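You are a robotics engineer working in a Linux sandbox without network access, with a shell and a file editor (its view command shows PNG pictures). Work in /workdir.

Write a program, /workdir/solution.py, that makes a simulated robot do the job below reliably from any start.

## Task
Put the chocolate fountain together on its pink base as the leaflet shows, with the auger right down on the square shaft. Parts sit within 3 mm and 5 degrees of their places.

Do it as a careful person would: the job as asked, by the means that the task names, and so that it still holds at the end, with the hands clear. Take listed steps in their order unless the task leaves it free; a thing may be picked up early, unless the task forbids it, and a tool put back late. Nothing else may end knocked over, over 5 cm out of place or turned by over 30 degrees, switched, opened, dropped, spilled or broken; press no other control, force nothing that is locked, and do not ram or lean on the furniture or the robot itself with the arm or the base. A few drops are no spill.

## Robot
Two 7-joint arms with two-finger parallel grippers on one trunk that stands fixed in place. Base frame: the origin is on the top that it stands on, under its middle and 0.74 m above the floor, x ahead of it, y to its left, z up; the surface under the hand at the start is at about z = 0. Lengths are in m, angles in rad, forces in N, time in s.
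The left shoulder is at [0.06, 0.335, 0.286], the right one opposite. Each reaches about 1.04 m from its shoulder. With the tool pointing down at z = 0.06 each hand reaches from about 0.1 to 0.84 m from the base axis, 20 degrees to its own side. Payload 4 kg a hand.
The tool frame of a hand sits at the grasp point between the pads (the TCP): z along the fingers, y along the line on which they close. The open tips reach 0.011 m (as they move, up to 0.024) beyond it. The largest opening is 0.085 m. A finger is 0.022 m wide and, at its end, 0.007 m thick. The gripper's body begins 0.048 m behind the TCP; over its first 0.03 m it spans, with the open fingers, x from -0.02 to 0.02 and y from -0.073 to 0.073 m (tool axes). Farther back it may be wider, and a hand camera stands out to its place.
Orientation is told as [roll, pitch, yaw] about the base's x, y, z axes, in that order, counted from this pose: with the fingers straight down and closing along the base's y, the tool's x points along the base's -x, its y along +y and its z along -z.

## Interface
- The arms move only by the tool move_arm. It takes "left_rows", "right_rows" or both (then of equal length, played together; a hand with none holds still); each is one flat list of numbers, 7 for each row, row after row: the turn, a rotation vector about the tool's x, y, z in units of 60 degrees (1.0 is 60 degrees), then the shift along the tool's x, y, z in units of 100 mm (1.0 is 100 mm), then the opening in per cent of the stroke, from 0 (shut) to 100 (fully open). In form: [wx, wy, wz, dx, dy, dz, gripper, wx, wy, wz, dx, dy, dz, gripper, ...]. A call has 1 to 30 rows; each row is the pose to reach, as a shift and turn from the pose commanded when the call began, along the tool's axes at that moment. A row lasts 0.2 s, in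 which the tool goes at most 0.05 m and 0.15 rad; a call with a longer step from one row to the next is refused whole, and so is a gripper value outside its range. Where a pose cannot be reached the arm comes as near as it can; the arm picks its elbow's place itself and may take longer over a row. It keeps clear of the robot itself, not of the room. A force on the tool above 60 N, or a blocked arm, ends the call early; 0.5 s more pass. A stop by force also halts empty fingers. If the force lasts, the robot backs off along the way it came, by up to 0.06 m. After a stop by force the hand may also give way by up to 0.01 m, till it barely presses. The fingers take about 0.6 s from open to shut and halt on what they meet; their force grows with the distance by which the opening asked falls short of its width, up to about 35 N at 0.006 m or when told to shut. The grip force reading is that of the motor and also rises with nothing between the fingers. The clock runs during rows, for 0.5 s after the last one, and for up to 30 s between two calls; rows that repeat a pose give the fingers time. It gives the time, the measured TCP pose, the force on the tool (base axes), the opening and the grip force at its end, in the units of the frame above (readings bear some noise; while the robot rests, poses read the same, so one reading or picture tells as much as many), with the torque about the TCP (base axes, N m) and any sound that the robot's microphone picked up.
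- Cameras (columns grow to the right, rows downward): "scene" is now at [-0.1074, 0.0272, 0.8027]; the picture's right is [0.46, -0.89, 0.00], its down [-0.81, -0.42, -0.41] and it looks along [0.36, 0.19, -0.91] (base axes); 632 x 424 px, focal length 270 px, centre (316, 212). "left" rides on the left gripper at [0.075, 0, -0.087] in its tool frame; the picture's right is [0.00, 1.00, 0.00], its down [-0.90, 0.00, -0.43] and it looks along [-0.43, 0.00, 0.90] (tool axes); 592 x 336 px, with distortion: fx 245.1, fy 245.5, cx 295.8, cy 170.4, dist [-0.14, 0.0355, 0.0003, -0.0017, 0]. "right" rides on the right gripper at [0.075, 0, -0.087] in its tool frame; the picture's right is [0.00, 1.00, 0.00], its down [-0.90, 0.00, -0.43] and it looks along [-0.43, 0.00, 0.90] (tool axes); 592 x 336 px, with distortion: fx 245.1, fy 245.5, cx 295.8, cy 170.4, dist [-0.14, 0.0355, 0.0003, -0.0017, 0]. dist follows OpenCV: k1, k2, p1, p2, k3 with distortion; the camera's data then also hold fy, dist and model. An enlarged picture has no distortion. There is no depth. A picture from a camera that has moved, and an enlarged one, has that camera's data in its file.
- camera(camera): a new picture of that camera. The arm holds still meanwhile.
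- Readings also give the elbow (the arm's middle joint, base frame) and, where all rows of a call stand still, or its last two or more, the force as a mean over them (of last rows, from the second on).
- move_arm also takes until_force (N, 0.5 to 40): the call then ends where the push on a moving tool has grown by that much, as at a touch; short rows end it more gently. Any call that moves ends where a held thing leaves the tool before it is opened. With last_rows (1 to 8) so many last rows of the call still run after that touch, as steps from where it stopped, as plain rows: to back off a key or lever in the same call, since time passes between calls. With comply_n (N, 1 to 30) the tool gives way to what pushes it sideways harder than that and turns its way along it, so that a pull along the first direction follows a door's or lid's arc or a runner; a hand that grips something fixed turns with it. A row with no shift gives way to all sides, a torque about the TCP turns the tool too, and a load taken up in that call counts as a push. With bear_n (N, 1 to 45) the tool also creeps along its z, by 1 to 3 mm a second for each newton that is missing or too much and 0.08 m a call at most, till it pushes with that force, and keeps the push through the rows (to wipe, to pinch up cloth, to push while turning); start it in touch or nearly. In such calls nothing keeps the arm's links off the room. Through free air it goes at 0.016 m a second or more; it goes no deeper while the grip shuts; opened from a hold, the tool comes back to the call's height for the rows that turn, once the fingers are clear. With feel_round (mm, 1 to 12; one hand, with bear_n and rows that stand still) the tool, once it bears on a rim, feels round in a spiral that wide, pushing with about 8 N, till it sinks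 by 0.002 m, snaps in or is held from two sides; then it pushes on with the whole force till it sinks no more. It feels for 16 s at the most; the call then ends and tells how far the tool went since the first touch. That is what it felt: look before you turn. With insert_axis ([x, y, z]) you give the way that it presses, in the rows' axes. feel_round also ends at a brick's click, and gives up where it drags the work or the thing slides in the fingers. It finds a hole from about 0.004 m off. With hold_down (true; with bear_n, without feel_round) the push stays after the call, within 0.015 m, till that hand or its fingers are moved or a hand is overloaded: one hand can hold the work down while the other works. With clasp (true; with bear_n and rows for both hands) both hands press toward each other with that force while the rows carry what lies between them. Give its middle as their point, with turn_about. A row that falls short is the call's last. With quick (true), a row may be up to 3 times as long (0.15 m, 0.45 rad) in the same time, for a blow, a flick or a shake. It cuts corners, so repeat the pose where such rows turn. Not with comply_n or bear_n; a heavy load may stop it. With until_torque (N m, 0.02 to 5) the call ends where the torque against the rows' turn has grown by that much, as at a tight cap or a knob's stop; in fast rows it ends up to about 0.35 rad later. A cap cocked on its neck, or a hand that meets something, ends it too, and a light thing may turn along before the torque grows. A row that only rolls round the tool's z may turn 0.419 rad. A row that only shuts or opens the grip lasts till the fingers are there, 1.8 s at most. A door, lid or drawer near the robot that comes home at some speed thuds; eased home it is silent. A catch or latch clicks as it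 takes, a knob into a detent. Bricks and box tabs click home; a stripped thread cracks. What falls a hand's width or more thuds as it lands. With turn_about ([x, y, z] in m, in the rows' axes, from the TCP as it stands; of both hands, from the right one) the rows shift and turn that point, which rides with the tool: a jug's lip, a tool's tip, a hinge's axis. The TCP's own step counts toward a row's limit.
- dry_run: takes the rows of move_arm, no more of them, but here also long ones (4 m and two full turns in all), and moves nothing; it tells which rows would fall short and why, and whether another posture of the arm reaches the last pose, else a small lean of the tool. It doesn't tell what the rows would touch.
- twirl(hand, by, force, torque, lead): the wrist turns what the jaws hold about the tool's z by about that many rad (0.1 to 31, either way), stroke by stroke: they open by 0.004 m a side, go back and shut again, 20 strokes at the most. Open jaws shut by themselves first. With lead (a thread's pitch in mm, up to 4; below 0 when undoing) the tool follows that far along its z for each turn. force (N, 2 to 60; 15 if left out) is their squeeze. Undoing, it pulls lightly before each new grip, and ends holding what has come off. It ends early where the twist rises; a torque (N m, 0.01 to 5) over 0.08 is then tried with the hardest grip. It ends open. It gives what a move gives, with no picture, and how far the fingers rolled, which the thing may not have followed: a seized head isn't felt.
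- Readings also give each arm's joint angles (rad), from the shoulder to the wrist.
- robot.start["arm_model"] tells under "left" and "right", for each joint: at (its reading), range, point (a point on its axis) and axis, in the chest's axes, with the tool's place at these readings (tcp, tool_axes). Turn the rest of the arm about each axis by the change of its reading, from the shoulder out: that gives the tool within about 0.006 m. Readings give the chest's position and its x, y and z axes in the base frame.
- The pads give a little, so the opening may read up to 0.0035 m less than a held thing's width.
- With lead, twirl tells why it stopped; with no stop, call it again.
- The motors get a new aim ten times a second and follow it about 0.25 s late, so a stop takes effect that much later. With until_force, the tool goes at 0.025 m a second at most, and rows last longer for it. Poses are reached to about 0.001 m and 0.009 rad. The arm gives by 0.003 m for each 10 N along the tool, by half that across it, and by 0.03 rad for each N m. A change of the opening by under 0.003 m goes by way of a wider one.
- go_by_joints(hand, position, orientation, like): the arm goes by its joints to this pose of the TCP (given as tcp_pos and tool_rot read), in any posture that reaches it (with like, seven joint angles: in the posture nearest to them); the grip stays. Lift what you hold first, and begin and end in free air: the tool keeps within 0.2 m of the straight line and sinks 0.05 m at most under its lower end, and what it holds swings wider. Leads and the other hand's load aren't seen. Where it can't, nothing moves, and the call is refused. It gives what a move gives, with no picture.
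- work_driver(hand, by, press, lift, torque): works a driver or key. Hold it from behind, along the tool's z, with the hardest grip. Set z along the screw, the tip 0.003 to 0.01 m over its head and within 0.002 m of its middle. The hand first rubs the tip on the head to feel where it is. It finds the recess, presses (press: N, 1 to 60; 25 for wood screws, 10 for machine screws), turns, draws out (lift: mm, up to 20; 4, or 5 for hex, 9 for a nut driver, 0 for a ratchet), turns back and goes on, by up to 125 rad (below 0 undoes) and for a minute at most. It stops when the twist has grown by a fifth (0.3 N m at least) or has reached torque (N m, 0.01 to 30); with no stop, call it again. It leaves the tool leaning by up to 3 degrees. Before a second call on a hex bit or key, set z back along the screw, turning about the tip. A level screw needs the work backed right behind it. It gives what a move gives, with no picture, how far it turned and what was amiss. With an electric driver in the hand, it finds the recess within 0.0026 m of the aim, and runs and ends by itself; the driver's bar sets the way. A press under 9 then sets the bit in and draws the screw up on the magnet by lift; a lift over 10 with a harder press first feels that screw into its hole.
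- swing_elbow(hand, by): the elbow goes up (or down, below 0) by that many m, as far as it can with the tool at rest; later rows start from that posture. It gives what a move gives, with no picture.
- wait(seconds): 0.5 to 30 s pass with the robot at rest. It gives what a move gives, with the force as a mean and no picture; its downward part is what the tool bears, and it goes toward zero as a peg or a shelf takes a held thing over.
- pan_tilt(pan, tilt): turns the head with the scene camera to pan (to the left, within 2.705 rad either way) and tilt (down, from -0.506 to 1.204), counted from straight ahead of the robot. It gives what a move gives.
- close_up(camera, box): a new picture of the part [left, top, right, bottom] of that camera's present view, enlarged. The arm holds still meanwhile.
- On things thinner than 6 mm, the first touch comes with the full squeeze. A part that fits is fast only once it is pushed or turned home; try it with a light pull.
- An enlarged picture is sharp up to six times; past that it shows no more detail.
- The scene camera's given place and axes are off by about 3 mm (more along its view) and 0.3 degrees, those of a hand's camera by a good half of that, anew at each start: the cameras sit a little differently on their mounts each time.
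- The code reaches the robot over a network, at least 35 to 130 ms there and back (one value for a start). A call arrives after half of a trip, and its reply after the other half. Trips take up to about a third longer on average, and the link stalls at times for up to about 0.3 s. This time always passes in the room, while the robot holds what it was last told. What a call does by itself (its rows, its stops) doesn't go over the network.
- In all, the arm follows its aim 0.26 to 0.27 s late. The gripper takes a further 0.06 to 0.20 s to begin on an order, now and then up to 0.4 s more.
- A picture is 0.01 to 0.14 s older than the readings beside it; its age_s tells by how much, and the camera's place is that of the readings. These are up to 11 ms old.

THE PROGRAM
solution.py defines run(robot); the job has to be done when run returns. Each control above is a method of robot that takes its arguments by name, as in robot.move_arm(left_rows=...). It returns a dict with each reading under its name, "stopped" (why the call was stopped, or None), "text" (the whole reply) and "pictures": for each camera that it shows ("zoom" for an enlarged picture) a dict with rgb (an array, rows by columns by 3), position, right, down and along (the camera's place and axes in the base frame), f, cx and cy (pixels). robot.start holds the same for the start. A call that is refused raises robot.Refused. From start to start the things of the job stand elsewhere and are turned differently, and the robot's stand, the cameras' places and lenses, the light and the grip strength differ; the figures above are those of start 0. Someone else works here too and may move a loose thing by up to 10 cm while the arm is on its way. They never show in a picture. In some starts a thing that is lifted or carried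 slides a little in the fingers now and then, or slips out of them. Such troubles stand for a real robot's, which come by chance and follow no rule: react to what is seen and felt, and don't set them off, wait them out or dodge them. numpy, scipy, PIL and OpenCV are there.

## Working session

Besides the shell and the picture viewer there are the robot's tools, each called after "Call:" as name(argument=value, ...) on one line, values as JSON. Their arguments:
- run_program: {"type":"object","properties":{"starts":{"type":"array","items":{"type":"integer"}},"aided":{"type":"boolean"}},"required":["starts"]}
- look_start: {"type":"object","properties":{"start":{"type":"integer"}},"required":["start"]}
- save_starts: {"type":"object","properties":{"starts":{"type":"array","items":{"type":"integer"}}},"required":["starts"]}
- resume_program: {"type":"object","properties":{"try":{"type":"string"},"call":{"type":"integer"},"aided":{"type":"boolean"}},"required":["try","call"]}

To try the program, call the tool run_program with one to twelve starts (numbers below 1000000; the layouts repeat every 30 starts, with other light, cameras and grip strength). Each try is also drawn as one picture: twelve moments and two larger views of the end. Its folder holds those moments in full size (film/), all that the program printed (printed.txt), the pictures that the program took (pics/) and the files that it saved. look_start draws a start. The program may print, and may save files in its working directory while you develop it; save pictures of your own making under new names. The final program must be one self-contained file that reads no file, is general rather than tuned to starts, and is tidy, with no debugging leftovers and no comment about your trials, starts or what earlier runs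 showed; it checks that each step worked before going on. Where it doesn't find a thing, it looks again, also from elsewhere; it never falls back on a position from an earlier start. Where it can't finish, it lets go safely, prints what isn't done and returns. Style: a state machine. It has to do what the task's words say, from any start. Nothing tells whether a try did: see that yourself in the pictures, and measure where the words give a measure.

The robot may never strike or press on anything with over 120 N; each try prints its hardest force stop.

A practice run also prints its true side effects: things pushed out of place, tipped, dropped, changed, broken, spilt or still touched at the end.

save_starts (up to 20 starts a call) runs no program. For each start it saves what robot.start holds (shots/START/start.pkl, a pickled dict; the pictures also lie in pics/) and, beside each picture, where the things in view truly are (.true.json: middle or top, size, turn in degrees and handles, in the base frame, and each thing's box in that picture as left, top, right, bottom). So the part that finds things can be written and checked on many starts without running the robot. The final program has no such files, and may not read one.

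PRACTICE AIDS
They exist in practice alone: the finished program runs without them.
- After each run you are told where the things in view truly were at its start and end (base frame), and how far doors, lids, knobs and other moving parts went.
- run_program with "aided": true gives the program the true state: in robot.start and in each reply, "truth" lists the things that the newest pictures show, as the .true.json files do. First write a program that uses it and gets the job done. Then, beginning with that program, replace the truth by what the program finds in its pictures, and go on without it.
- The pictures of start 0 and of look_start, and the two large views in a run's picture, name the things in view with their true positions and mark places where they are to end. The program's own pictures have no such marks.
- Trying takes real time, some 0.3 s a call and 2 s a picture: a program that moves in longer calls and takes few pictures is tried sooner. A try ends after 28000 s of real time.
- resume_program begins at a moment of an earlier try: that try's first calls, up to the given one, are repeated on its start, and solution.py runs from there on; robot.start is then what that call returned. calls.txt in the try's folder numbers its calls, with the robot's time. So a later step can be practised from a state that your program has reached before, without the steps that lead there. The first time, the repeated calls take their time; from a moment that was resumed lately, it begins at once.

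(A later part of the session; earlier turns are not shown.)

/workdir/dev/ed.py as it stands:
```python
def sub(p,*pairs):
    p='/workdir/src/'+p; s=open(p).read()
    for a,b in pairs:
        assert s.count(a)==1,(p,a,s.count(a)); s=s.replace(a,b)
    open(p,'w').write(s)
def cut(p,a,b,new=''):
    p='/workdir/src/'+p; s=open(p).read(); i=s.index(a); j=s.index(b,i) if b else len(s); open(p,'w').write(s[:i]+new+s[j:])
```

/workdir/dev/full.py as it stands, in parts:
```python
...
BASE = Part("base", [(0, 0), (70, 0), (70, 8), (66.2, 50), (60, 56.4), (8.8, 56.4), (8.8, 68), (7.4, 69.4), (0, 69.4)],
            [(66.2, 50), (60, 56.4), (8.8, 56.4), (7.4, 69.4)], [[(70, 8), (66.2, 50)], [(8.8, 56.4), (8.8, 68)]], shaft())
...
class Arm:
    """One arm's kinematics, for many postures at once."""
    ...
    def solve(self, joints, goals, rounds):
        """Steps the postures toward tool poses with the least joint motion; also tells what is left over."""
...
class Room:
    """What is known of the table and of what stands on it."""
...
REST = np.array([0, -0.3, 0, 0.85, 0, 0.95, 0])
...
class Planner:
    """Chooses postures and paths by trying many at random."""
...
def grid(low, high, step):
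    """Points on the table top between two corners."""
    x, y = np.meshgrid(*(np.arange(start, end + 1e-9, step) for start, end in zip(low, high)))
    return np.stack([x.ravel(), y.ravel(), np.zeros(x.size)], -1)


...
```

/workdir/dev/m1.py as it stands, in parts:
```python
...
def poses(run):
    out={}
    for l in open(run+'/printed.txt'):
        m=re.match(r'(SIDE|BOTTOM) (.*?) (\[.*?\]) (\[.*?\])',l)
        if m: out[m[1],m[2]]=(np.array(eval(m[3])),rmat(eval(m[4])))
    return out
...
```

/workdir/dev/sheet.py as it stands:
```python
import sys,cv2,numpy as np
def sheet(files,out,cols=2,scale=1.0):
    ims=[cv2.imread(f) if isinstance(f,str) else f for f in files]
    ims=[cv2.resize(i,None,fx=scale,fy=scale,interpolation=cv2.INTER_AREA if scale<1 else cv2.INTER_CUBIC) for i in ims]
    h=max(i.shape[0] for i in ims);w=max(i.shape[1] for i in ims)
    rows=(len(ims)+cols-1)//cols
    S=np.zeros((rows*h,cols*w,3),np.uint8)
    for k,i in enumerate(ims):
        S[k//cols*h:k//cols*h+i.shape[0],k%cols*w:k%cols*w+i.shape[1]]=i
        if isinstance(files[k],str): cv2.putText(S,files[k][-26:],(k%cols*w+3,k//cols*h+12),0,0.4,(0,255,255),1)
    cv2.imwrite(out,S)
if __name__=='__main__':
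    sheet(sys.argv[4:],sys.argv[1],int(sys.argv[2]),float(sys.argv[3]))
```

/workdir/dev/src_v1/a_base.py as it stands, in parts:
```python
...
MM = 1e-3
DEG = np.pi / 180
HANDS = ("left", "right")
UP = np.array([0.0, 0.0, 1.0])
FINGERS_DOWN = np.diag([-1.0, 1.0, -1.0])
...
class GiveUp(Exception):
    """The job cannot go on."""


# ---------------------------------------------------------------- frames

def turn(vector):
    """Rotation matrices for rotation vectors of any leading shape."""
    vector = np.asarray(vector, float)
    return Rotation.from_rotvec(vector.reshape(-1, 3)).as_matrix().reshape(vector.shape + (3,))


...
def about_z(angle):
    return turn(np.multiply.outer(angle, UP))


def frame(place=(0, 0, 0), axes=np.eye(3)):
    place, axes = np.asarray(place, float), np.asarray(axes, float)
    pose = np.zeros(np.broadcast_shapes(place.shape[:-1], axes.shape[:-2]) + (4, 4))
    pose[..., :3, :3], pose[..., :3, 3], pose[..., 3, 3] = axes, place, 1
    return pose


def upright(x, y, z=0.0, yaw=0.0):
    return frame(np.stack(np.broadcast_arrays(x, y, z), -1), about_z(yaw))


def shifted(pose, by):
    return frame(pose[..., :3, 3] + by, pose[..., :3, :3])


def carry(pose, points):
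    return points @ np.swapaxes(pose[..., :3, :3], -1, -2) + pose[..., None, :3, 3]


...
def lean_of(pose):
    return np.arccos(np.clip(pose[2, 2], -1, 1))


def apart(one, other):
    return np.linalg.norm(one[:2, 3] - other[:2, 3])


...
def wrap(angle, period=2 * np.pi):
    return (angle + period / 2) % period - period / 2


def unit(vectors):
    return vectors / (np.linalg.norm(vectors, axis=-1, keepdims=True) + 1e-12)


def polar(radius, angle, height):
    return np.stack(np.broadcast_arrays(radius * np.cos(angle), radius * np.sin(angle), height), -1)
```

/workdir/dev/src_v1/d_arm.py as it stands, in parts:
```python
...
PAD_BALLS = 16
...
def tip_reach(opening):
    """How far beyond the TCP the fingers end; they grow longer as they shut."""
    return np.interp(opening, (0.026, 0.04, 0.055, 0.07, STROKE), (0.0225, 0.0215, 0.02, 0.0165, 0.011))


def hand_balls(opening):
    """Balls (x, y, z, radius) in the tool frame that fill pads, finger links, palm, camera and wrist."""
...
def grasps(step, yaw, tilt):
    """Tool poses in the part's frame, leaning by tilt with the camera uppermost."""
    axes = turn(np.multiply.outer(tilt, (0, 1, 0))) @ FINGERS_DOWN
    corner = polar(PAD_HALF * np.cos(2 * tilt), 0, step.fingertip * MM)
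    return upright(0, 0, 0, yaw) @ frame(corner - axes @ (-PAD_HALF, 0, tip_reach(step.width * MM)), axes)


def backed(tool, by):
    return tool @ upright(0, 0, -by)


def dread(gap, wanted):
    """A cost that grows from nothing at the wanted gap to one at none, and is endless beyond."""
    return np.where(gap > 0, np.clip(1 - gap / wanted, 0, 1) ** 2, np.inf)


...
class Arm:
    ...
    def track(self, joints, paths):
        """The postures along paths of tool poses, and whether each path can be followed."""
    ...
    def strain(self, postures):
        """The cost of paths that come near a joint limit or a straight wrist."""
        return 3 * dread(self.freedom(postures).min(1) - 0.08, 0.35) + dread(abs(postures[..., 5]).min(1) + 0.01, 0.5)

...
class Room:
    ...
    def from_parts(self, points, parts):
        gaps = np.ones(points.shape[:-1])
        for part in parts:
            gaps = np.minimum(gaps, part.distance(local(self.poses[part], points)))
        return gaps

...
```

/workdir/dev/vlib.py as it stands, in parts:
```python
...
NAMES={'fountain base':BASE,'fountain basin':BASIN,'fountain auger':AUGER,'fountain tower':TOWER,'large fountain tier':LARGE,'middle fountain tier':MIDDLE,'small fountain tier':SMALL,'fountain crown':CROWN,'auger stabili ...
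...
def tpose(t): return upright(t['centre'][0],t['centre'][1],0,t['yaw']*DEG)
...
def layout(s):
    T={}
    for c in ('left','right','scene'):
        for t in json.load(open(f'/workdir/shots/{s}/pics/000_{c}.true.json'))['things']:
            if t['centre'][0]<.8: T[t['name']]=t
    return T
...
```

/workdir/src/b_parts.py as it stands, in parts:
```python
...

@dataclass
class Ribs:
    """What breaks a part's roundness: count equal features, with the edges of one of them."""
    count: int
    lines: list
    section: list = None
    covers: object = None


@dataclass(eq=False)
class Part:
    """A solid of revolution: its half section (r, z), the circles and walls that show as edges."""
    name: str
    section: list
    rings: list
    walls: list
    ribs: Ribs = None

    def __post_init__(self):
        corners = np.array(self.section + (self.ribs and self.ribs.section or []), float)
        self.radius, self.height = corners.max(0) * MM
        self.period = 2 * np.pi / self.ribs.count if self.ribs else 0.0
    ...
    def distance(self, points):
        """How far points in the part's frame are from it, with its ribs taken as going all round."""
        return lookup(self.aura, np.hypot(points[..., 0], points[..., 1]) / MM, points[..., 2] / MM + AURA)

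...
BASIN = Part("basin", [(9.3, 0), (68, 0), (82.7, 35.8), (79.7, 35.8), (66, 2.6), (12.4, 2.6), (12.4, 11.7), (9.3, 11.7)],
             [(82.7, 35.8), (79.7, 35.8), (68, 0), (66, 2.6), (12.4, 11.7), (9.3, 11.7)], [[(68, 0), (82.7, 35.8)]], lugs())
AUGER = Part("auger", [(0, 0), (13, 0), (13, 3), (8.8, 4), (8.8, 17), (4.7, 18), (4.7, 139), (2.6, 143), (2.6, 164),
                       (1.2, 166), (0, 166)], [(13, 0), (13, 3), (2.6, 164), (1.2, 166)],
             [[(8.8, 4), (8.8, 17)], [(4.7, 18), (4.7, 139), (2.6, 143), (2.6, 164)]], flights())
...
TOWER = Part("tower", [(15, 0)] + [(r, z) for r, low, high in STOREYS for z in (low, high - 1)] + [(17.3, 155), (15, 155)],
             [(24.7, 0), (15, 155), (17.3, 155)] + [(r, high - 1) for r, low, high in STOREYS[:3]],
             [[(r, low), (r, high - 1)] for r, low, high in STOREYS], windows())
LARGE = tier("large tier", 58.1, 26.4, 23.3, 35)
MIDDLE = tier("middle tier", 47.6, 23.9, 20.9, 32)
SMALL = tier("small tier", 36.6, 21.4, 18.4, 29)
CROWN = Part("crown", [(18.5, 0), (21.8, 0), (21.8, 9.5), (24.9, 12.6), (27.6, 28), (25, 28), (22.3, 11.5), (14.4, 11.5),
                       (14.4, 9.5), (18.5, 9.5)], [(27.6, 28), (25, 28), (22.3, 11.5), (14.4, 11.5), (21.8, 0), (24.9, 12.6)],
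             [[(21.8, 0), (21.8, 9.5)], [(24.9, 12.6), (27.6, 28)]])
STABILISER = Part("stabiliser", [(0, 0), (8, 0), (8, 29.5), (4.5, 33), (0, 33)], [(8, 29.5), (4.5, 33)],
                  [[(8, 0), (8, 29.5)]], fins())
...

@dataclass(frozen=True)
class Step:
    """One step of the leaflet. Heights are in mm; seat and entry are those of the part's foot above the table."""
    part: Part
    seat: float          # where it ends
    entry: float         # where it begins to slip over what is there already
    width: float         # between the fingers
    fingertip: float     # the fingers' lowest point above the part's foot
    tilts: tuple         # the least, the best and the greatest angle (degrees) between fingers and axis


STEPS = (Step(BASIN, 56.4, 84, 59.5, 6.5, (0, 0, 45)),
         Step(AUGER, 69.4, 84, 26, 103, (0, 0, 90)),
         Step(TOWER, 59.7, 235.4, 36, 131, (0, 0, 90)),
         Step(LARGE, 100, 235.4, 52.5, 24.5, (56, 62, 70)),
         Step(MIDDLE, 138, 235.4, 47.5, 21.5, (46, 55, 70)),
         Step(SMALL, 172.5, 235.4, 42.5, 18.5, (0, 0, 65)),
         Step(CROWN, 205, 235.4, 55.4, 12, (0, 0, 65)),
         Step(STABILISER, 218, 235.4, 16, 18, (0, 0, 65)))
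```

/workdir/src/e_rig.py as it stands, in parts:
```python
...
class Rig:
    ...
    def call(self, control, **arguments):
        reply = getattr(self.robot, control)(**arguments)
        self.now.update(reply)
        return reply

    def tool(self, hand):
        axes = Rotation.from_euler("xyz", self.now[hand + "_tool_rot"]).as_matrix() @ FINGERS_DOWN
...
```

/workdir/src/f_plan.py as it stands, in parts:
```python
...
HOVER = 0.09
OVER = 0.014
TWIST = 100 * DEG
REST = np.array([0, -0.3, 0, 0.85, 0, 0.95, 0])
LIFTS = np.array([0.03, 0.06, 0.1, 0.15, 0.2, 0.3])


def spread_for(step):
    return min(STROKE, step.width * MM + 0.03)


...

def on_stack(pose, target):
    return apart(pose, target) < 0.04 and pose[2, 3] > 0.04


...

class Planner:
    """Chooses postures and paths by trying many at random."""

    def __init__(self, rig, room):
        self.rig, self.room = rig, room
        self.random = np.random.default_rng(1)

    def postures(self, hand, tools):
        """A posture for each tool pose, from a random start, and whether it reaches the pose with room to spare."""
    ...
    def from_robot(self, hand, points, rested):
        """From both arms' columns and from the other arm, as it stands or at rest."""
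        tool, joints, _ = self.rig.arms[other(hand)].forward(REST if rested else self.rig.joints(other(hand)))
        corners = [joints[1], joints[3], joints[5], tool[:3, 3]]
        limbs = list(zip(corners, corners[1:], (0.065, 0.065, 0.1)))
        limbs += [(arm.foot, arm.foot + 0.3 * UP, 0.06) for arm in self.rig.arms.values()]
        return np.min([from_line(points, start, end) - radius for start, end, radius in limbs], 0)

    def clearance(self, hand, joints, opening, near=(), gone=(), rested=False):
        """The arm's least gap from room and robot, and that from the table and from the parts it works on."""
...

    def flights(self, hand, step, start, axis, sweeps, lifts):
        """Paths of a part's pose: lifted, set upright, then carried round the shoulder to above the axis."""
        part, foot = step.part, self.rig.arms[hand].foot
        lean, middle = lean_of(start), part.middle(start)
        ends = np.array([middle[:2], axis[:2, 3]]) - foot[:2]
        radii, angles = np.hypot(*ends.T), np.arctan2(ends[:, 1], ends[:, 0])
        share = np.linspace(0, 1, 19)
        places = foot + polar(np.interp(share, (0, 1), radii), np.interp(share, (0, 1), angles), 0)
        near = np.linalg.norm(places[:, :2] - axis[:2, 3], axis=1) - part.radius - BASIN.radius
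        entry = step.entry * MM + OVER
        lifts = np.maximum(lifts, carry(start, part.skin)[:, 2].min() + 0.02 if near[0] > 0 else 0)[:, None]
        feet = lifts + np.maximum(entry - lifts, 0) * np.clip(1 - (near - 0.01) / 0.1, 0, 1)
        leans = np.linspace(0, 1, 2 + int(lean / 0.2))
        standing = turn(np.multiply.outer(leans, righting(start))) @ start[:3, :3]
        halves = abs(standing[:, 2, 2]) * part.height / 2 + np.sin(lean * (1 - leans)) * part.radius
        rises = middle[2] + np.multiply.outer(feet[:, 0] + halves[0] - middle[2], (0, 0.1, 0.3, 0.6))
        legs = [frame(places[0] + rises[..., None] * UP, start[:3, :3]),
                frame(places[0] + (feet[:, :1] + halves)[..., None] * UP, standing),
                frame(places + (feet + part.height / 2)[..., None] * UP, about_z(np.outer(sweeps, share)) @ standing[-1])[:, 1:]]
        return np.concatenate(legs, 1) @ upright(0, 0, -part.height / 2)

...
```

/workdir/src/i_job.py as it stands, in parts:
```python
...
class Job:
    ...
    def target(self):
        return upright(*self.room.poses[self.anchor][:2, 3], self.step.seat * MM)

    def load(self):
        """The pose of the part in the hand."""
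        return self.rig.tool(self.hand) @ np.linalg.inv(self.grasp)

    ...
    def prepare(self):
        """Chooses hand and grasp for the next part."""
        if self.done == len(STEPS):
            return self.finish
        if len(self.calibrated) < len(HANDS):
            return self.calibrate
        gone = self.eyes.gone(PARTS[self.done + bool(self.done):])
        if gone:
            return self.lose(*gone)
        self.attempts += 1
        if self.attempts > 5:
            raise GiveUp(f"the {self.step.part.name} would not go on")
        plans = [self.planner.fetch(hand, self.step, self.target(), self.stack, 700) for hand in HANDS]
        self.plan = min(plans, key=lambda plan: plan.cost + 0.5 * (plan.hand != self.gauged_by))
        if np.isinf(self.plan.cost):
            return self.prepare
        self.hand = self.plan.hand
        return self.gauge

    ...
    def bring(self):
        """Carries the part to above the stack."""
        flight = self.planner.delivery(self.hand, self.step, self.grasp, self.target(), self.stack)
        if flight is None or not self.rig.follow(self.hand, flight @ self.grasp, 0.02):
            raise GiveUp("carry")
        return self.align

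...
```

View /workdir/runs/021_start1/film.png

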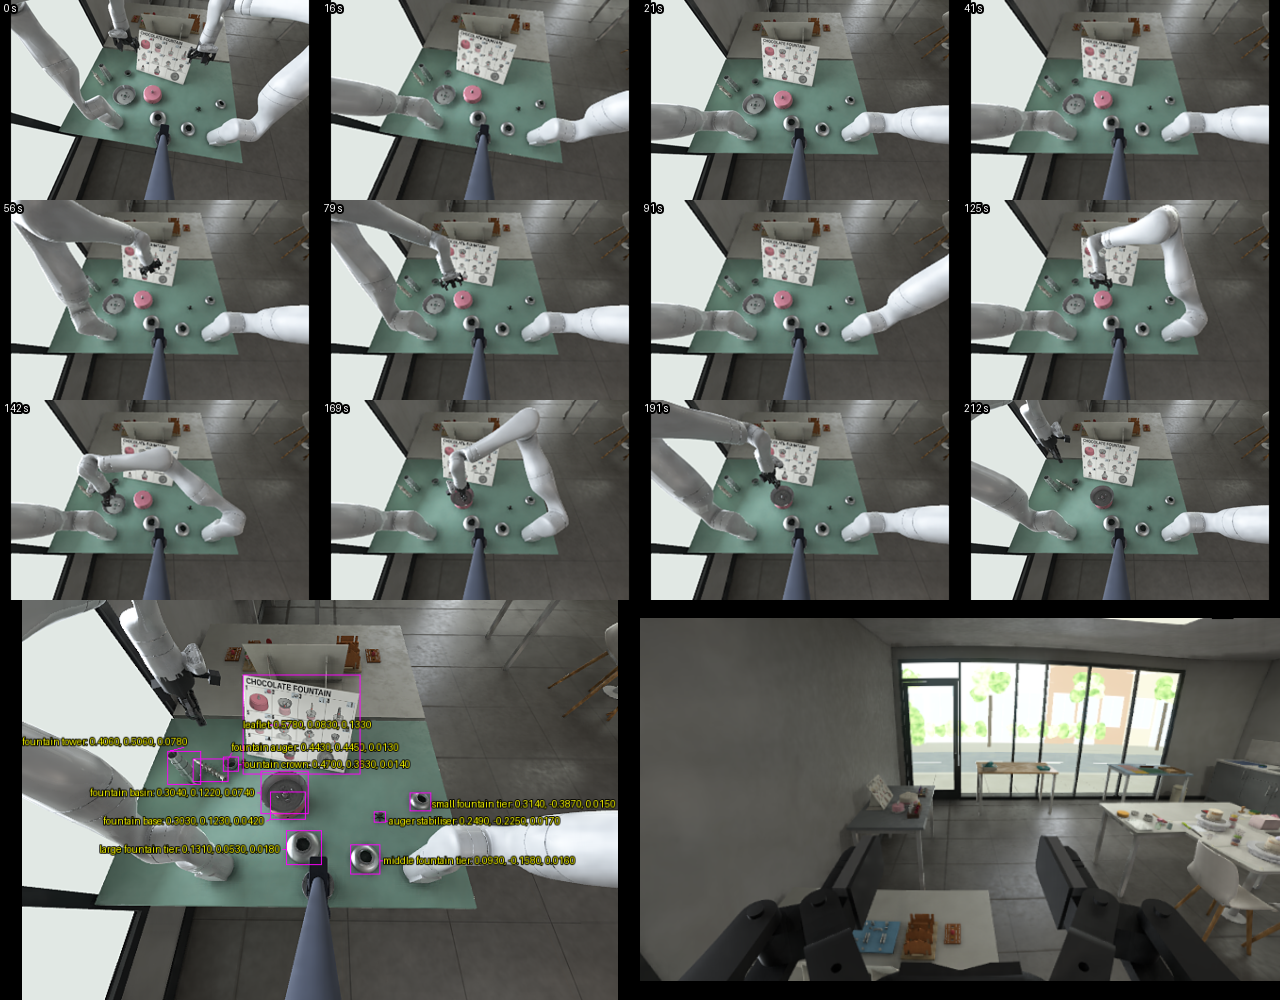

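```bash
cd /workdir && cp -r src dev/src_v2
cd dev && python - <<'E'
from ed import *
cut('b_parts.py','@dataclass(frozen=True)\nclass Step:',None,'''@dataclass(frozen=True)
class Step:
    """One step of the leaflet. Heights are in mm; seat and entry are those of the part's foot above the table."""
    part: Part
    seat: float          # where it ends
    entry: float         # where it begins to slip over what is there already
    width: float         # between the fingers
    waist: float         # where the fingers pinch it, above its foot
    fingertip: float     # the fingers' lowest point above its foot
    tilts: tuple         # the least, the best and the greatest angle (degrees) between fingers and axis
    steady: float        # the lean (degrees) from which it still falls back on its foot


STEPS = (Step(BASIN, 56.4, 84, 59.5, 14, 6.5, (0, 0, 45), 30),
         Step(AUGER, 69.4, 84, 26, 114, 103, (0, 0, 90), 0),
         Step(TOWER, 59.7, 235.4, 36, 142, 131, (0, 0, 90), 0),
         Step(LARGE, 100, 235.4, 52.5, 31, 24.5, (56, 62, 70), 55),
         Step(MIDDLE, 138, 235.4, 47.5, 28, 21.5, (46, 55, 70), 55),
         Step(SMALL, 172.5, 235.4, 42.5, 25, 18.5, (0, 0, 65), 50),
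         Step(CROWN, 205, 235.4, 55.4, 26, 12, (0, 0, 65), 38),
         Step(STABILISER, 218, 235.4, 16, 23, 18, (0, 0, 65), 30))


''')
sub('a_base.py',('''    """The job cannot go on."""
''','''    """The job cannot go on."""


class Dropped(Exception):
    """The part has left the fingers."""
'''))
sub('d_arm.py',('''def backed(tool, by):''','''def pinches(step, yaw, tilt, bite):
    """Tool poses from any side of the part, with the fingertips so far past its waist."""
    axes = about_z(yaw) @ turn(np.multiply.outer(tilt, (0, 1, 0))) @ FINGERS_DOWN
    return backed(frame(UP * step.waist * MM, axes), tip_reach(step.width * MM) - bite)


def backed(tool, by):'''))
sub('e_rig.py',('''        self.now.update(reply)
''','''        self.now.update(reply)
        if "left the tool" in (reply.get("stopped") or ""):
            raise Dropped
'''))
cut('f_plan.py','    def flights(self, hand, step, start, axis, sweeps, lifts):',None,'''    def tracks(self, hand, starts, ends):
        """Random level ways from places to places, round the shoulder, and the turn about it at each point."""
        foot, share = self.rig.arms[hand].foot, np.linspace(0, 1, WAY)
        one, two = ((v[:, :1] - foot[0]) + 1j * (v[:, 1:2] - foot[1]) for v in (starts, ends))
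        turns = (np.angle(two) - np.angle(one)) * share
        bows = self.random.normal(0, (0.09, 0.04), (len(ends), 2)) * self.random.choice((0.1, 0.6, 1), (len(ends), 1))
        places = ((abs(one) + (abs(two) - abs(one)) * share) * np.exp(1j * (np.angle(one) + turns))
                  + 1j * np.exp(1j * np.angle(two - one)) * (bows @ np.sin(np.outer((1, 2), np.pi * share))))
        return foot + polar(abs(places), np.angle(places), 0), turns

    def flights(self, hand, errand, ups, targets):
        """Random paths of a part's pose: lifted, turned till its ups point up, and carried to above the targets."""
        part, start, count = errand.step.part, errand.start, len(ups)
        middle, angles = part.middle(start), np.arccos(np.clip(ups @ start[2, :3], -1, 1))
        swings = unit(np.cross(ups, start[2, :3])) * angles[:, None]
        turned = start[:3, :3] @ turn(swings[:, None] * np.linspace(0, 1, 2 + int(angles.max() / 0.2))[:, None])
        depths = -(turned[..., 2, :] @ (part.skin - UP * part.height / 2).T).min(-1)
        drifts = self.random.normal(0, 0.04, (count, 3)) * self.random.choice((0, errand.aside), (count, 1))
        places, turns = self.tracks(hand, middle + drifts, targets)
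        near = np.linalg.norm(places[..., :2] - errand.seat[:2, 3], axis=-1) - part.radius - BASIN.radius
        lifts = self.random.choice(LIFTS, (count, 1), p=(0.35, 0.25, 0.15, 0.1, 0.08, 0.07))
        feet = lifts + np.maximum(errand.step.entry * MM + OVER - lifts, 0) * np.clip(1 - (near - 0.015) / 0.08, 0, 1)
        tops = places[:, 0] + UP * (feet[:, :1] + depths[:, :1])
        sweeps = turns * self.random.random((count, 1)) + self.random.normal(0, 0.9, (count, 1)) * np.linspace(0, 1, WAY)
        legs = [frame(middle + (tops - middle)[:, None] * np.array(RISE)[:, None], start[:3, :3]),
                frame(places[:, :1] + (feet[:, :1] + depths)[..., None] * UP, turned),
                frame(places + (feet + depths[:, -1:])[..., None] * UP, about_z(sweeps) @ turned[:, -1:])[:, 1:]]
        return np.concatenate(legs, 1) @ upright(0, 0, -part.height / 2)

    def landings(self, hand, errand, grasp):
        """For each grasp: which way up to carry the part, where its lowest point is to land, and the cost of that."""
        count, step = len(grasp), errand.step
        if not errand.aside:
            return np.tile(UP, (count, 1)), np.tile(errand.seat[:3, 3], (count, 1)), np.zeros(count)
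        places = grid((0.15, self.room.ends[0] + 0.15), (0.55, self.room.ends[1] - 0.15), 0.02)
        gaps = self.room.distance(places + 0.02 * UP, (step.part,)) - step.part.radius
        stack = np.linalg.norm(places[:, :2] - errand.seat[:2, 3], axis=1)
        reach = np.min([np.linalg.norm(places - arm.foot, axis=1) for arm in self.rig.arms.values()], 0)
        costs = 4 * dread(gaps - 0.025, 0.1) + 2 * abs(stack - 0.27) + 4 * dread(reach - 0.2, 0.15)
        odds = np.exp(-2 * costs)
        drawn = self.random.choice(len(places), count, p=odds / odds.sum())
        most = 95 if lean_of(errand.start) > 140 * DEG else step.steady
        leans = self.random.uniform(-0.3, 1, count).clip(0) * most
        ups = polar(np.sin(leans * DEG), np.arctan2(-grasp[:, 1, 2], -grasp[:, 0, 2]), np.cos(leans * DEG))
        return ups, places[drawn], costs[drawn] + leans / 40 + 3 * (leans > step.steady)

    def exposure(self, errand, flights):
        """The cost of carrying a part high, far, or over other things."""
        part = errand.step.part
        middles = part.middle(flights[:, -WAY:])
        gaps = self.room.distance(middles * (1, 1, 0) + 0.02 * UP, (part,)) - part.radius
        lengths = np.linalg.norm(np.diff(middles[..., :2], axis=1), axis=-1)
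        return (lengths * (1 + 8 * np.clip(1 - gaps[:, 1:] / 0.03, 0, 1))).sum(1) + 5 * flights[:, -WAY:, 2, 3].mean(1)

    def deliveries(self, hand, errand, joints, grasp):
        """Draws a way for each posture and grasp. Gives the part's flights, and what each costs up to the hand's retreat."""
        arm, step, part = self.rig.arms[hand], errand.step, errand.step.part
        ups, targets, rough = self.landings(hand, errand, grasp)
        flights = self.flights(hand, errand, ups, targets)
        drops = targets[:, 2] - carry(flights[:, -1], part.skin)[..., 2].min(1)
        down = shifted(flights[:, -1:], np.outer(drops, np.linspace(0.2, 1, 5))[..., None] * UP)
        twists = upright(0, 0, 0, TWIST * np.sin(np.linspace(0, np.pi, 17 * (part is AUGER and not errand.aside))))
        tools = np.concatenate([flights, down, down[:, -1:] @ twists], 1) @ grasp[:, None]
        postures, fine = arm.track(joints, np.concatenate([tools, backed(tools[:, -1:], np.array([0.5, 1]) * HOVER)], 1))
        strides = np.diff(postures, axis=1) * (1, 1, 1, 1, 1, 1, 0.4)
        rough += (arm.strain(postures) + 0.12 * np.linalg.norm(strides, axis=-1).sum(1)
                  + 3 * np.maximum(abs(strides).max((1, 2)) - 0.3, 0) + self.exposure(errand, flights))
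        rough[~fine] = np.inf
        costs = np.full(len(joints), np.inf)
        best = np.argsort(rough)[:np.isfinite(rough).sum()]
        for batch in (best[first:first + 40] for first in range(0, len(best), 40)):
            if costs.min() < rough[batch[0]] + 0.3:
                break
            far, close = self.clearance(hand, postures[batch], step.width * MM + 0.008, errand.stack, (part,), True)
            skin = carry(flights[batch], part.skin)
            load = np.minimum(self.room.distance(skin, errand.stack + (part,)), self.from_robot(hand, skin, True)).min(-1)
            stack = self.room.from_parts(skin, errand.stack).min(-1)
            rise = len(RISE)
            costs[batch] = (rough[batch] + 4 * dread(far[:, rise:].min(1) - 0.003, 0.03) + dread(far.min(1), 0.01)
                            + dread(close.min(1), 0.008) + 4 * dread(load[:, rise:].min(1) - 0.008, 0.03)
                            + dread(stack[:, rise:].min(1) - 0.006, 0.006)
                            + 3 * np.clip(1 - np.minimum(load, stack)[:, 1:rise] / 0.006, 0, 1).sum(1))
        return flights, costs

    def delivery(self, hand, errand, grasp):
        """The best flight for the part that the hand holds, or None."""
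        for count in (500, 1500):
            flights, costs = self.deliveries(hand, errand, np.tile(self.rig.joints(hand), (count, 1)), np.tile(grasp, (count, 1, 1)))
            if np.isfinite(costs.min()):
                return flights[costs.argmin()]
        return None

    def holds(self, errand, count):
        """Random grasps of the part where the hand has room, and what speaks against each."""
        step, part, draw = errand.step, errand.step.part, self.random.uniform
        yaws = draw(-np.pi, np.pi, count * (8 if errand.aside else 1))
        yaws = yaws - wrap(yaws, part.period) if part is BASIN else yaws
        least, best, most = np.array(step.tilts) * DEG
        tilts = np.where(draw(size=count) < 0.3, best, draw(least, most, count))
        grasp, costs = grasps(step, yaws[:count], tilts), 1.2 * abs(tilts - best)
        if errand.aside:
            bites = draw(0.004, 0.014, 7 * count)
            extra = pinches(step, yaws[count:], draw(-2.7, 2.7, 7 * count), bites)
            pads = hand_balls(step.width * MM)[:PAD_BALLS, :3]
            flush = part.distance(carry(extra, pads)).min(1) > 2.5 * MM
            grasp, costs = np.vstack([grasp, extra[flush]]), np.append(costs / 4, 1.4 - 100 * bites[flush])
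        balls = np.vstack([hand_balls(spread_for(step)), hand_balls(step.width * MM)[:PAD_BALLS]])
        centres = carry(errand.start @ grasp, balls[:, :3])
        gaps = (np.minimum(self.room.distance(centres, (part,)), centres[..., 2]) - balls[:, 3]).min(1)
        free = np.flatnonzero(gaps > MM)[-count:]
        return grasp[free], costs[free] + dread(gaps[free], 0.005)

    def fetch(self, hand, errand, count):
        """The best way that this hand has of grasping the part such that it can also deliver it."""
        arm, step = self.rig.arms[hand], errand.step
        grasp, costs = self.holds(errand, count)
        joints, fine = self.postures(hand, errand.start @ grasp)
        if not fine.any():
            return Plan(hand, errand.aside)
        grasp, costs = grasp[fine], costs[fine]
        postures, fine = arm.track(joints[fine], backed((errand.start @ grasp)[:, None], np.linspace(0, HOVER, 4)))
        near = (step.part,) + (errand.stack if errand.aside or apart(errand.start, errand.seat) < 0.04 else ())
        far, close = self.clearance(hand, postures, spread_for(step), near, (), True)
        costs += 4 * dread(far.min(1) - 0.002, 0.03) + dread(close.min(1), 0.008) + arm.strain(postures)
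        costs[~fine] = np.inf
        if not np.isfinite(costs).any():
            return Plan(hand, errand.aside)
        odds = np.exp(costs.min() - costs)
        drawn = self.random.choice(len(costs), count, p=odds / odds.sum())
        totals = costs[drawn] + self.deliveries(hand, errand, postures[drawn, 0], grasp[drawn])[1]
        choice = drawn[totals.argmin()]
        return Plan(hand, errand.aside, totals.min(), grasp[choice], postures[choice, -1])


''')
cut('f_plan.py','def on_stack(pose, target):','class Planner:','''@dataclass
class Errand:
    """A part is to go from its start to its seat on the stack, or else aside, to stand on the table."""
    step: Step
    start: np.ndarray
    seat: np.ndarray
    stack: tuple
    aside: bool


@dataclass
class Plan:
    """Which hand runs an errand, how it grasps the part, and its posture where it hovers before that."""
    hand: str
    aside: bool
    cost: float = np.inf
    grasp: np.ndarray = None
    joints: np.ndarray = None


''')
sub('f_plan.py',('LIFTS = np.array([0.03, 0.06, 0.1, 0.15, 0.2, 0.3])\n','LIFTS = (0.035, 0.06, 0.1, 0.15, 0.2, 0.3)\nRISE = (0, 0.1, 0.3, 0.6)\nWAY = 23\n'))
sub('i_job.py',('''        plans = [self.planner.fetch(hand, self.step, self.target(), self.stack, 700) for hand in HANDS]
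''','''        plans = [self.planner.fetch(hand, self.errand(self.room.poses[self.step.part], False), 600) for hand in HANDS]
'''),('''self.planner.delivery(self.hand, self.step, self.grasp, self.target(), self.stack)''','''self.planner.delivery(self.hand, self.errand(self.load(), self.plan.aside), self.grasp)'''),
('''    def load(self):''','''    def errand(self, start, aside):
        return Errand(self.step, start, self.target(), self.stack, aside)

    def load(self):'''))
E
cat p1.py; sh mk.sh
```

```text
from vlib import *
class FakeRig:
    def __init__(s,st):
        s.arms={h:Arm(st['arm_model'][h],st['chest position']) for h in HANDS}; s.q={h:REST.copy() for h in HANDS}
    def joints(s,h): return s.q[h]
    def opening(s,h): return .085
for s in map(int,sys.argv[1:]):
    st=pickle.load(open(f'shots/{s}/start.pkl','rb')); T=layout(s); rig=FakeRig(st); room=Room()
    room.leaflet=tpose(T['leaflet']); room.poses={p:tpose(T[n]) for n,p in NAMES.items() if n in T}; room.floor=lambda:0
    ys=[p[1,3] for p in room.poses.values()]; mid=(max(ys)+min(ys))/2; room.ends=(min(mid-.6,-.4),max(.4,mid+.6)); room.far=.73
    pl=Planner(rig,room); stack=(BASE,); B=room.poses[BASE]
    for step in STEPS:
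        if step.part not in room.poses: continue
        t=time.time(); tg=Target(shifted(B,UP*step.seat*MM),step.part in (AUGER,))
        ps=[pl.fetch(h,step,tg,stack,700) for h in HANDS]; p=min(ps,key=lambda p:p.cost); t=time.time()-t
        if np.isfinite(p.cost):
            t2=time.time(); r=pl.route(p.hand,p.joints); t2=time.time()-t2
            print(s,f'{step.part.name:12}',room.poses[step.part][:2,3],np.array([q.cost for q in ps]).round(1),p.hand,f'tilt {180-lean_of(p.grasp)/DEG:.0f}',p.joints.round(1),f't {t:.1f} route',None if r is None else len(r),f'{t2:.1f}')
        else: print(s,step.part.name,room.poses[step.part][:2,3],'NO PLAN')
        room.poses[step.part]=tg.pose; stack+=(step.part,)
1622 dev/full.py
```

```bash
cd /workdir && cat > dev/p3.py <<'E'
from vlib import *
class FakeRig:
    def __init__(s,st):
        s.arms={h:Arm(st['arm_model'][h],st['chest position']) for h in HANDS}; s.q={h:REST.copy() for h in HANDS}
    def joints(s,h): return s.q[h]
    def opening(s,h): return .085
def setup(s):
    st=pickle.load(open(f'/workdir/shots/{s}/start.pkl','rb')); T=layout(s); rig=FakeRig(st); room=Room()
    room.leaflet=tpose(T['leaflet']); room.poses={p:tpose(T[n]) for n,p in NAMES.items() if n in T}; room.floor=lambda:0
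    ys=[p[1,3] for p in room.poses.values()]; mid=(max(ys)+min(ys))/2; room.ends=(min(mid-.6,-.4),max(.4,mid+.6)); room.far=.73
    return rig,room,Planner(rig,room)
def rest(part,lean,x,y,yaw,spin=0):
    R=about_z(yaw)@turn((0,lean*DEG,0))@about_z(spin); P=frame((0,0,0),R); P=shifted(P,-part.middle(P)*(1,1,0)+(x,y,-carry(P,part.skin)[:,2].min())); return P
if __name__=='__main__':
  mode=sys.argv[1]; rng=np.random.default_rng(0)
  for s in map(int,sys.argv[2:]):
    rig,room,pl=setup(s); stack=(BASE,); B=room.poses[BASE]; out=[]; t=time.time()
    for step in STEPS:
        part=step.part; seat=shifted(B,UP*step.seat*MM)
        if part not in room.poses: room.poses[part]=seat; stack+=(part,); out.append('-'); continue
        if mode!='n':
            lean={'l':{AUGER:90,TOWER:92.5,CROWN:78,STABILISER:115},'f':{SMALL:180,CROWN:180}}[mode].get(part)
            if lean is None: room.poses[part]=seat; stack+=(part,); continue
            old=room.poses[part]
            for _ in range(100):
                m=old[:2,3]+(B[:2,3]-old[:2,3])*rng.random()+rng.normal(0,.06,2); P=rest(part,lean,*m,rng.uniform(0,7))
                if room.distance(carry(P,part.skin),(part,)).min()>.003: break
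            room.poses[part]=P
        e=Errand(step,room.poses[part],seat,stack,mode!='n')
        ps=[pl.fetch(h,e,600) for h in HANDS]; p=min(ps,key=lambda p:p.cost)
        if np.isfinite(p.cost):
            q,_=rig.arms[p.hand].solve(p.joints,e.start@p.grasp,10); rig.q[p.hand]=q; F=pl.delivery(p.hand,e,p.grasp); rig.q[p.hand]=REST.copy()
            if F is None: out.append(f'{p.cost:.1f}NODELIV')
            else:
                m=part.middle(F[-WAY:]); g=room.distance(m*(1,1,0)+.02*UP,stack+(part,))-part.radius
                out.append(f"{p.cost:4.1f}/h{F[-WAY,2,3]*1000:3.0f}/o{(g[1:]<0).sum():2}"+(f"/l{lean_of(F[-1])/DEG:.0f}/t{180-lean_of(p.grasp)/DEG:.0f}/v{180-lean_of(e.start@p.grasp)/DEG:.0f}" if mode!='n' else ''))
        else: out.append('NOPLAN'+str(part.middle(e.start)[:2]))
        room.poses[part]=seat; stack+=(part,)
    print(f'{s:2}',' '.join(out),f'{time.time()-t:.0f}s',flush=True)
E
cd dev; export OMP_NUM_THREADS=1; (python p3.py n 0 1 2 3 4 5 6 7 8 9 > /tmp/a.txt 2>&1 &  python p3.py l 0 1 2 3 4 5 6 7 8 9 11 16 > /tmp/b.txt 2>&1; wait); cat /tmp/a.txt /tmp/b.txt
```

```text
 0  7.4/h200/o12  5.6/h100/o 0  2.9/h130/o 0  2.8/h144/o 0  2.5/h 35/o 0  5.5/h 35/o 0  3.8/h 35/o 0  2.3/h 35/o 0 82s
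 1  2.3/h 74/o 0  2.6/h100/o 0  2.4/h 35/o 0  5.3/h231/o 0  2.5/h 35/o 0  2.9/h 35/o 0  2.3/h 35/o 0  2.2/h 35/o 0 57s
 2  3.0/h 52/o 0  4.5/h100/o 0  3.1/h 35/o 0  2.8/h142/o 0  2.4/h 35/o 0  5.0/h 35/o 0 -  2.6/h 35/o 0 52s
 3  2.2/h 79/o 0 -  2.8/h 35/o 0  2.7/h 35/o 0  4.1/h100/o 0  3.0/h 35/o 0  3.0/h 35/o 0  2.2/h 35/o 0 39s
 4  2.3/h 81/o 0  4.4/h100/o 0  3.5/h 35/o 0  3.3/h175/o 0  2.7/h 35/o 0  3.7/h100/o 0  2.5/h 35/o 0  2.4/h 35/o 0 43s
 5  2.6/h 35/o 0  3.3/h 60/o 0  8.9/h 35/o 0  6.0/h100/o13  2.8/h134/o 0  3.3/h 35/o 0  2.4/h 35/o 0  2.5/h 35/o 0 43s
 6  2.6/h 45/o 0  3.5/h100/o 0  2.4/h 35/o 0  3.3/h158/o 0  2.6/h 35/o 0  2.4/h 35/o 0 -  2.4/h 35/o 0 31s
 7  2.3/h 78/o 0  2.8/h100/o 0  2.9/h 35/o 0  2.8/h 52/o 0  2.9/h 35/o 0  3.2/h 35/o 0  2.5/h183/o 0  2.4/h127/o 0 38s
 8  2.8/h 53/o 0 -  2.9/h 35/o 0  4.1/h126/o 0  2.5/h 35/o 0  2.4/h 35/o 0  2.8/h186/o 0  2.3/h 39/o 0 33s
 9  2.9/h 35/o 0  4.8/h100/o 0  3.2/h 35/o 0  2.8/h175/o 0  2.8/h 35/o 0  3.0/h 35/o 0  2.8/h 35/o 0  2.2/h 35/o 0 39s
 0 NOPLAN[0.222 0.368] NOPLAN[0.221 0.273]  2.4/h 41/o 0/l16/t75/v23 NOPLAN[0.252 0.27 ] 25s
 1  9.6/h300/o 3/l0/t83/v8 NOPLAN[0.294 0.455]  2.8/h 47/o 0/l35/t37/v41 NOPLAN[ 0.137 -0.095] 37s
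 2 NOPLAN[0.153 0.578] NOPLAN[0.3   0.364] - NOPLAN[0.33  0.159] 11s
 3 - NOPLAN[0.23  0.239]  7.7/h257/o 0/l20/t74/v10  4.9/h 45/o 0/l29/t82/v33 20s
 4  4.5/h300/o 0/l0/t73/v17 14.5/h300/o 7/l0/t62/v30  3.3/h 72/o 0/l37/t82/v25 NOPLAN[ 0.195 -0.101] 35s
 5 NOPLAN[0.277 0.19 ]  4.0/h249/o 0/l0/t46/v46  2.1/h176/o 0/l20/t43/v35 NOPLAN[ 0.239 -0.372] 28s
 6  4.1/h200/o 0/l0/t50/v40  5.5/h300/o 0/l0/t74/v26 - NOPLAN[ 0.22  -0.282] 24s
 7  7.6/h 73/o 0/l0/t66/v24  3.1/h180/o 0/l0/t67/v31  3.9/h262/o 0/l36/t65/v19 NOPLAN[ 0.178 -0.05 ] 27s
 8 - NOPLAN[0.251 0.553]  7.5/h142/o 0/l32/t56/v32 NOPLAN[0.206 0.008] 15s
 9 NOPLAN[0.208 0.124] NOPLAN[0.158 0.348]  2.9/h 60/o 0/l0/t41/v40 NOPLAN[ 0.256 -0.092] 18s
11  3.7/h200/o 0/l0/t68/v23  6.8/h236/o 0/l0/t66/v27  3.7/h248/o 0/l18/t79/v7  4.0/h259/o 0/l29/t79/v36 25s
16  3.9/h 76/o 0/l0/t69/v21  8.8/h150/o 0/l0/t87/v23  1.5/h 40/o 0/l0/t28/v50 NOPLAN[0.419 0.309] 26s
```

```bash
cd /workdir/dev && cat > p4.py <<'E'
from p3 import *
import full
def probe(s,part,lean,x,y,yaw,spin=0):
    rig,room,pl=setup(s); B=room.poses[BASE]; stack=(BASE,)
    for step in STEPS:
        seat=shifted(B,UP*step.seat*MM)
        if step.part is part: break
        room.poses[step.part]=seat; stack+=(step.part,)
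    room.poses[part]=rest(part,lean,x,y,yaw,spin); e=Errand(step,room.poses[part],seat,stack,True)
    g,c=pl.holds(e,600); t=180-np.arccos(g[:,2,2])/DEG; v=180-np.arccos((e.start@g)[:,2,2])/DEG
    print(part.name,'base',B[:2,3],'holds',len(g),'tilt',np.percentile(t,(0,25,50,75,100)).round() if len(g) else '','vert',np.percentile(v,(0,25,50,75,100)).round() if len(g) else '')
    code={}
    def tr(f,ev,a):
        if f.f_code.co_name in('fetch','deliveries'):
            def loc(f,ev,a):
                if ev=='return':
                    L=f.f_locals
                    if f.f_code.co_name=='deliveries':
                        print('   deliv tracked',L['fine'].sum(),'rough ok',np.isfinite(L['rough']).sum(),'ok',np.isfinite(L['costs']).sum(),end=' ')
                        if 'far' in L: print('last batch: far',(L['far'].min(1)>0.003).mean().round(2),'close',(L['close'].min(1)>0).mean().round(2),'load',(L['load'][:,4:].min(1)>.008).mean().round(2),'stack',(L['stack'][:,4:].min(1)>.006).mean().round(2))
                    else: print('   fetch reach',len(L['grasp']),'ok',np.isfinite(L['costs']).sum(),'far',(L['far'].min(1)>.002).sum() if 'far' in L else '','close',(L['close'].min(1)>0).sum() if 'far' in L else '','->',a.cost)
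                return loc
            return loc
    sys.settrace(tr)
    for h in HANDS: pl.fetch(h,e,600)
    sys.settrace(None)
for a in [(2,STABILISER,115,.33,.1,1),(7,STABILISER,115,.35,-.2,2),(1,TOWER,92.5,.294,.455,0),(1,TOWER,92.5,.294,.455,1.5),(5,AUGER,90,.3,.3,1),(5,AUGER,90,.3,.3,4)]: probe(*a)
E
OMP_NUM_THREADS=1 python p4.py
```

```text
stabiliser base [0.243 0.269] holds 29 tilt [ 74.  98. 109. 115. 120.] vert [ 1.  7. 12. 17. 41.]
   deliv tracked 157 rough ok 116 ok 3 last batch: far 0.1 close 0.12 load 0.95 stack 1.0
   fetch reach 27 ok 26 far 27 close 27 -> 5.242538829480985
   deliv tracked 1 rough ok 0 ok 0    fetch reach 19 ok 18 far 19 close 19 -> inf
stabiliser base [0.267 0.04 ] holds 28 tilt [ 82. 100. 109. 116. 120.] vert [ 1.  7. 12. 16. 33.]
   deliv tracked 0 rough ok 0 ok 0    fetch reach 28 ok 25 far 25 close 28 -> inf
   deliv tracked 159 rough ok 124 ok 1 last batch: far 0.5 close 0.0 load 0.75 stack 1.0
   fetch reach 18 ok 16 far 18 close 16 -> 9.848384215473255
tower base [0.303 0.123] holds 327 tilt [ 25.  66.  89. 113. 144.] vert [ 2. 19. 28. 42. 68.]
   deliv tracked 25 rough ok 13 ok 3 last batch: far 0.31 close 1.0 load 0.69 stack 1.0
   fetch reach 168 ok 158 far 160 close 168 -> 11.783566052941785
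   deliv tracked 106 rough ok 30 ok 0 last batch: far 0.0 close 0.17 load 0.87 stack 1.0
   fetch reach 10 ok 6 far 6 close 9 -> inf
tower base [0.303 0.123] holds 247 tilt [ 65.  82. 100. 120. 144.] vert [ 2. 17. 23. 31. 52.]
   deliv tracked 93 rough ok 67 ok 5 last batch: far 0.5 close 0.22 load 1.0 stack 1.0
   fetch reach 97 ok 80 far 83 close 96 -> 1.9419597852017398
   deliv tracked 35 rough ok 18 ok 0 last batch: far 0.0 close 0.0 load 0.67 stack 1.0
   fetch reach 31 ok 14 far 30 close 14 -> inf
auger base [ 0.175 -0.168] holds 65 tilt [ 47.  82.  91. 109. 136.] vert [ 3.  9. 18. 28. 46.]
   deliv tracked 113 rough ok 70 ok 16 last batch: far 0.42 close 0.9 load 1.0 stack 1.0
   fetch reach 25 ok 17 far 17 close 25 -> 2.749326029001587
   deliv tracked 47 rough ok 29 ok 0 last batch: far 0.0 close 0.41 load 0.97 stack 1.0
   fetch reach 37 ok 30 far 33 close 36 -> inf
auger base [ 0.175 -0.168] holds 65 tilt [ 47.  82.  91. 109. 136.] vert [ 3.  9. 18. 28. 46.]
   deliv tracked 37 rough ok 16 ok 0 last batch: far 0.0 close 0.56 load 1.0 stack 1.0
   fetch reach 28 ok 19 far 19 close 28 -> inf
   deliv tracked 0 rough ok 0 ok 0    fetch reach 49 ok 39 far 41 close 49 -> inf
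```

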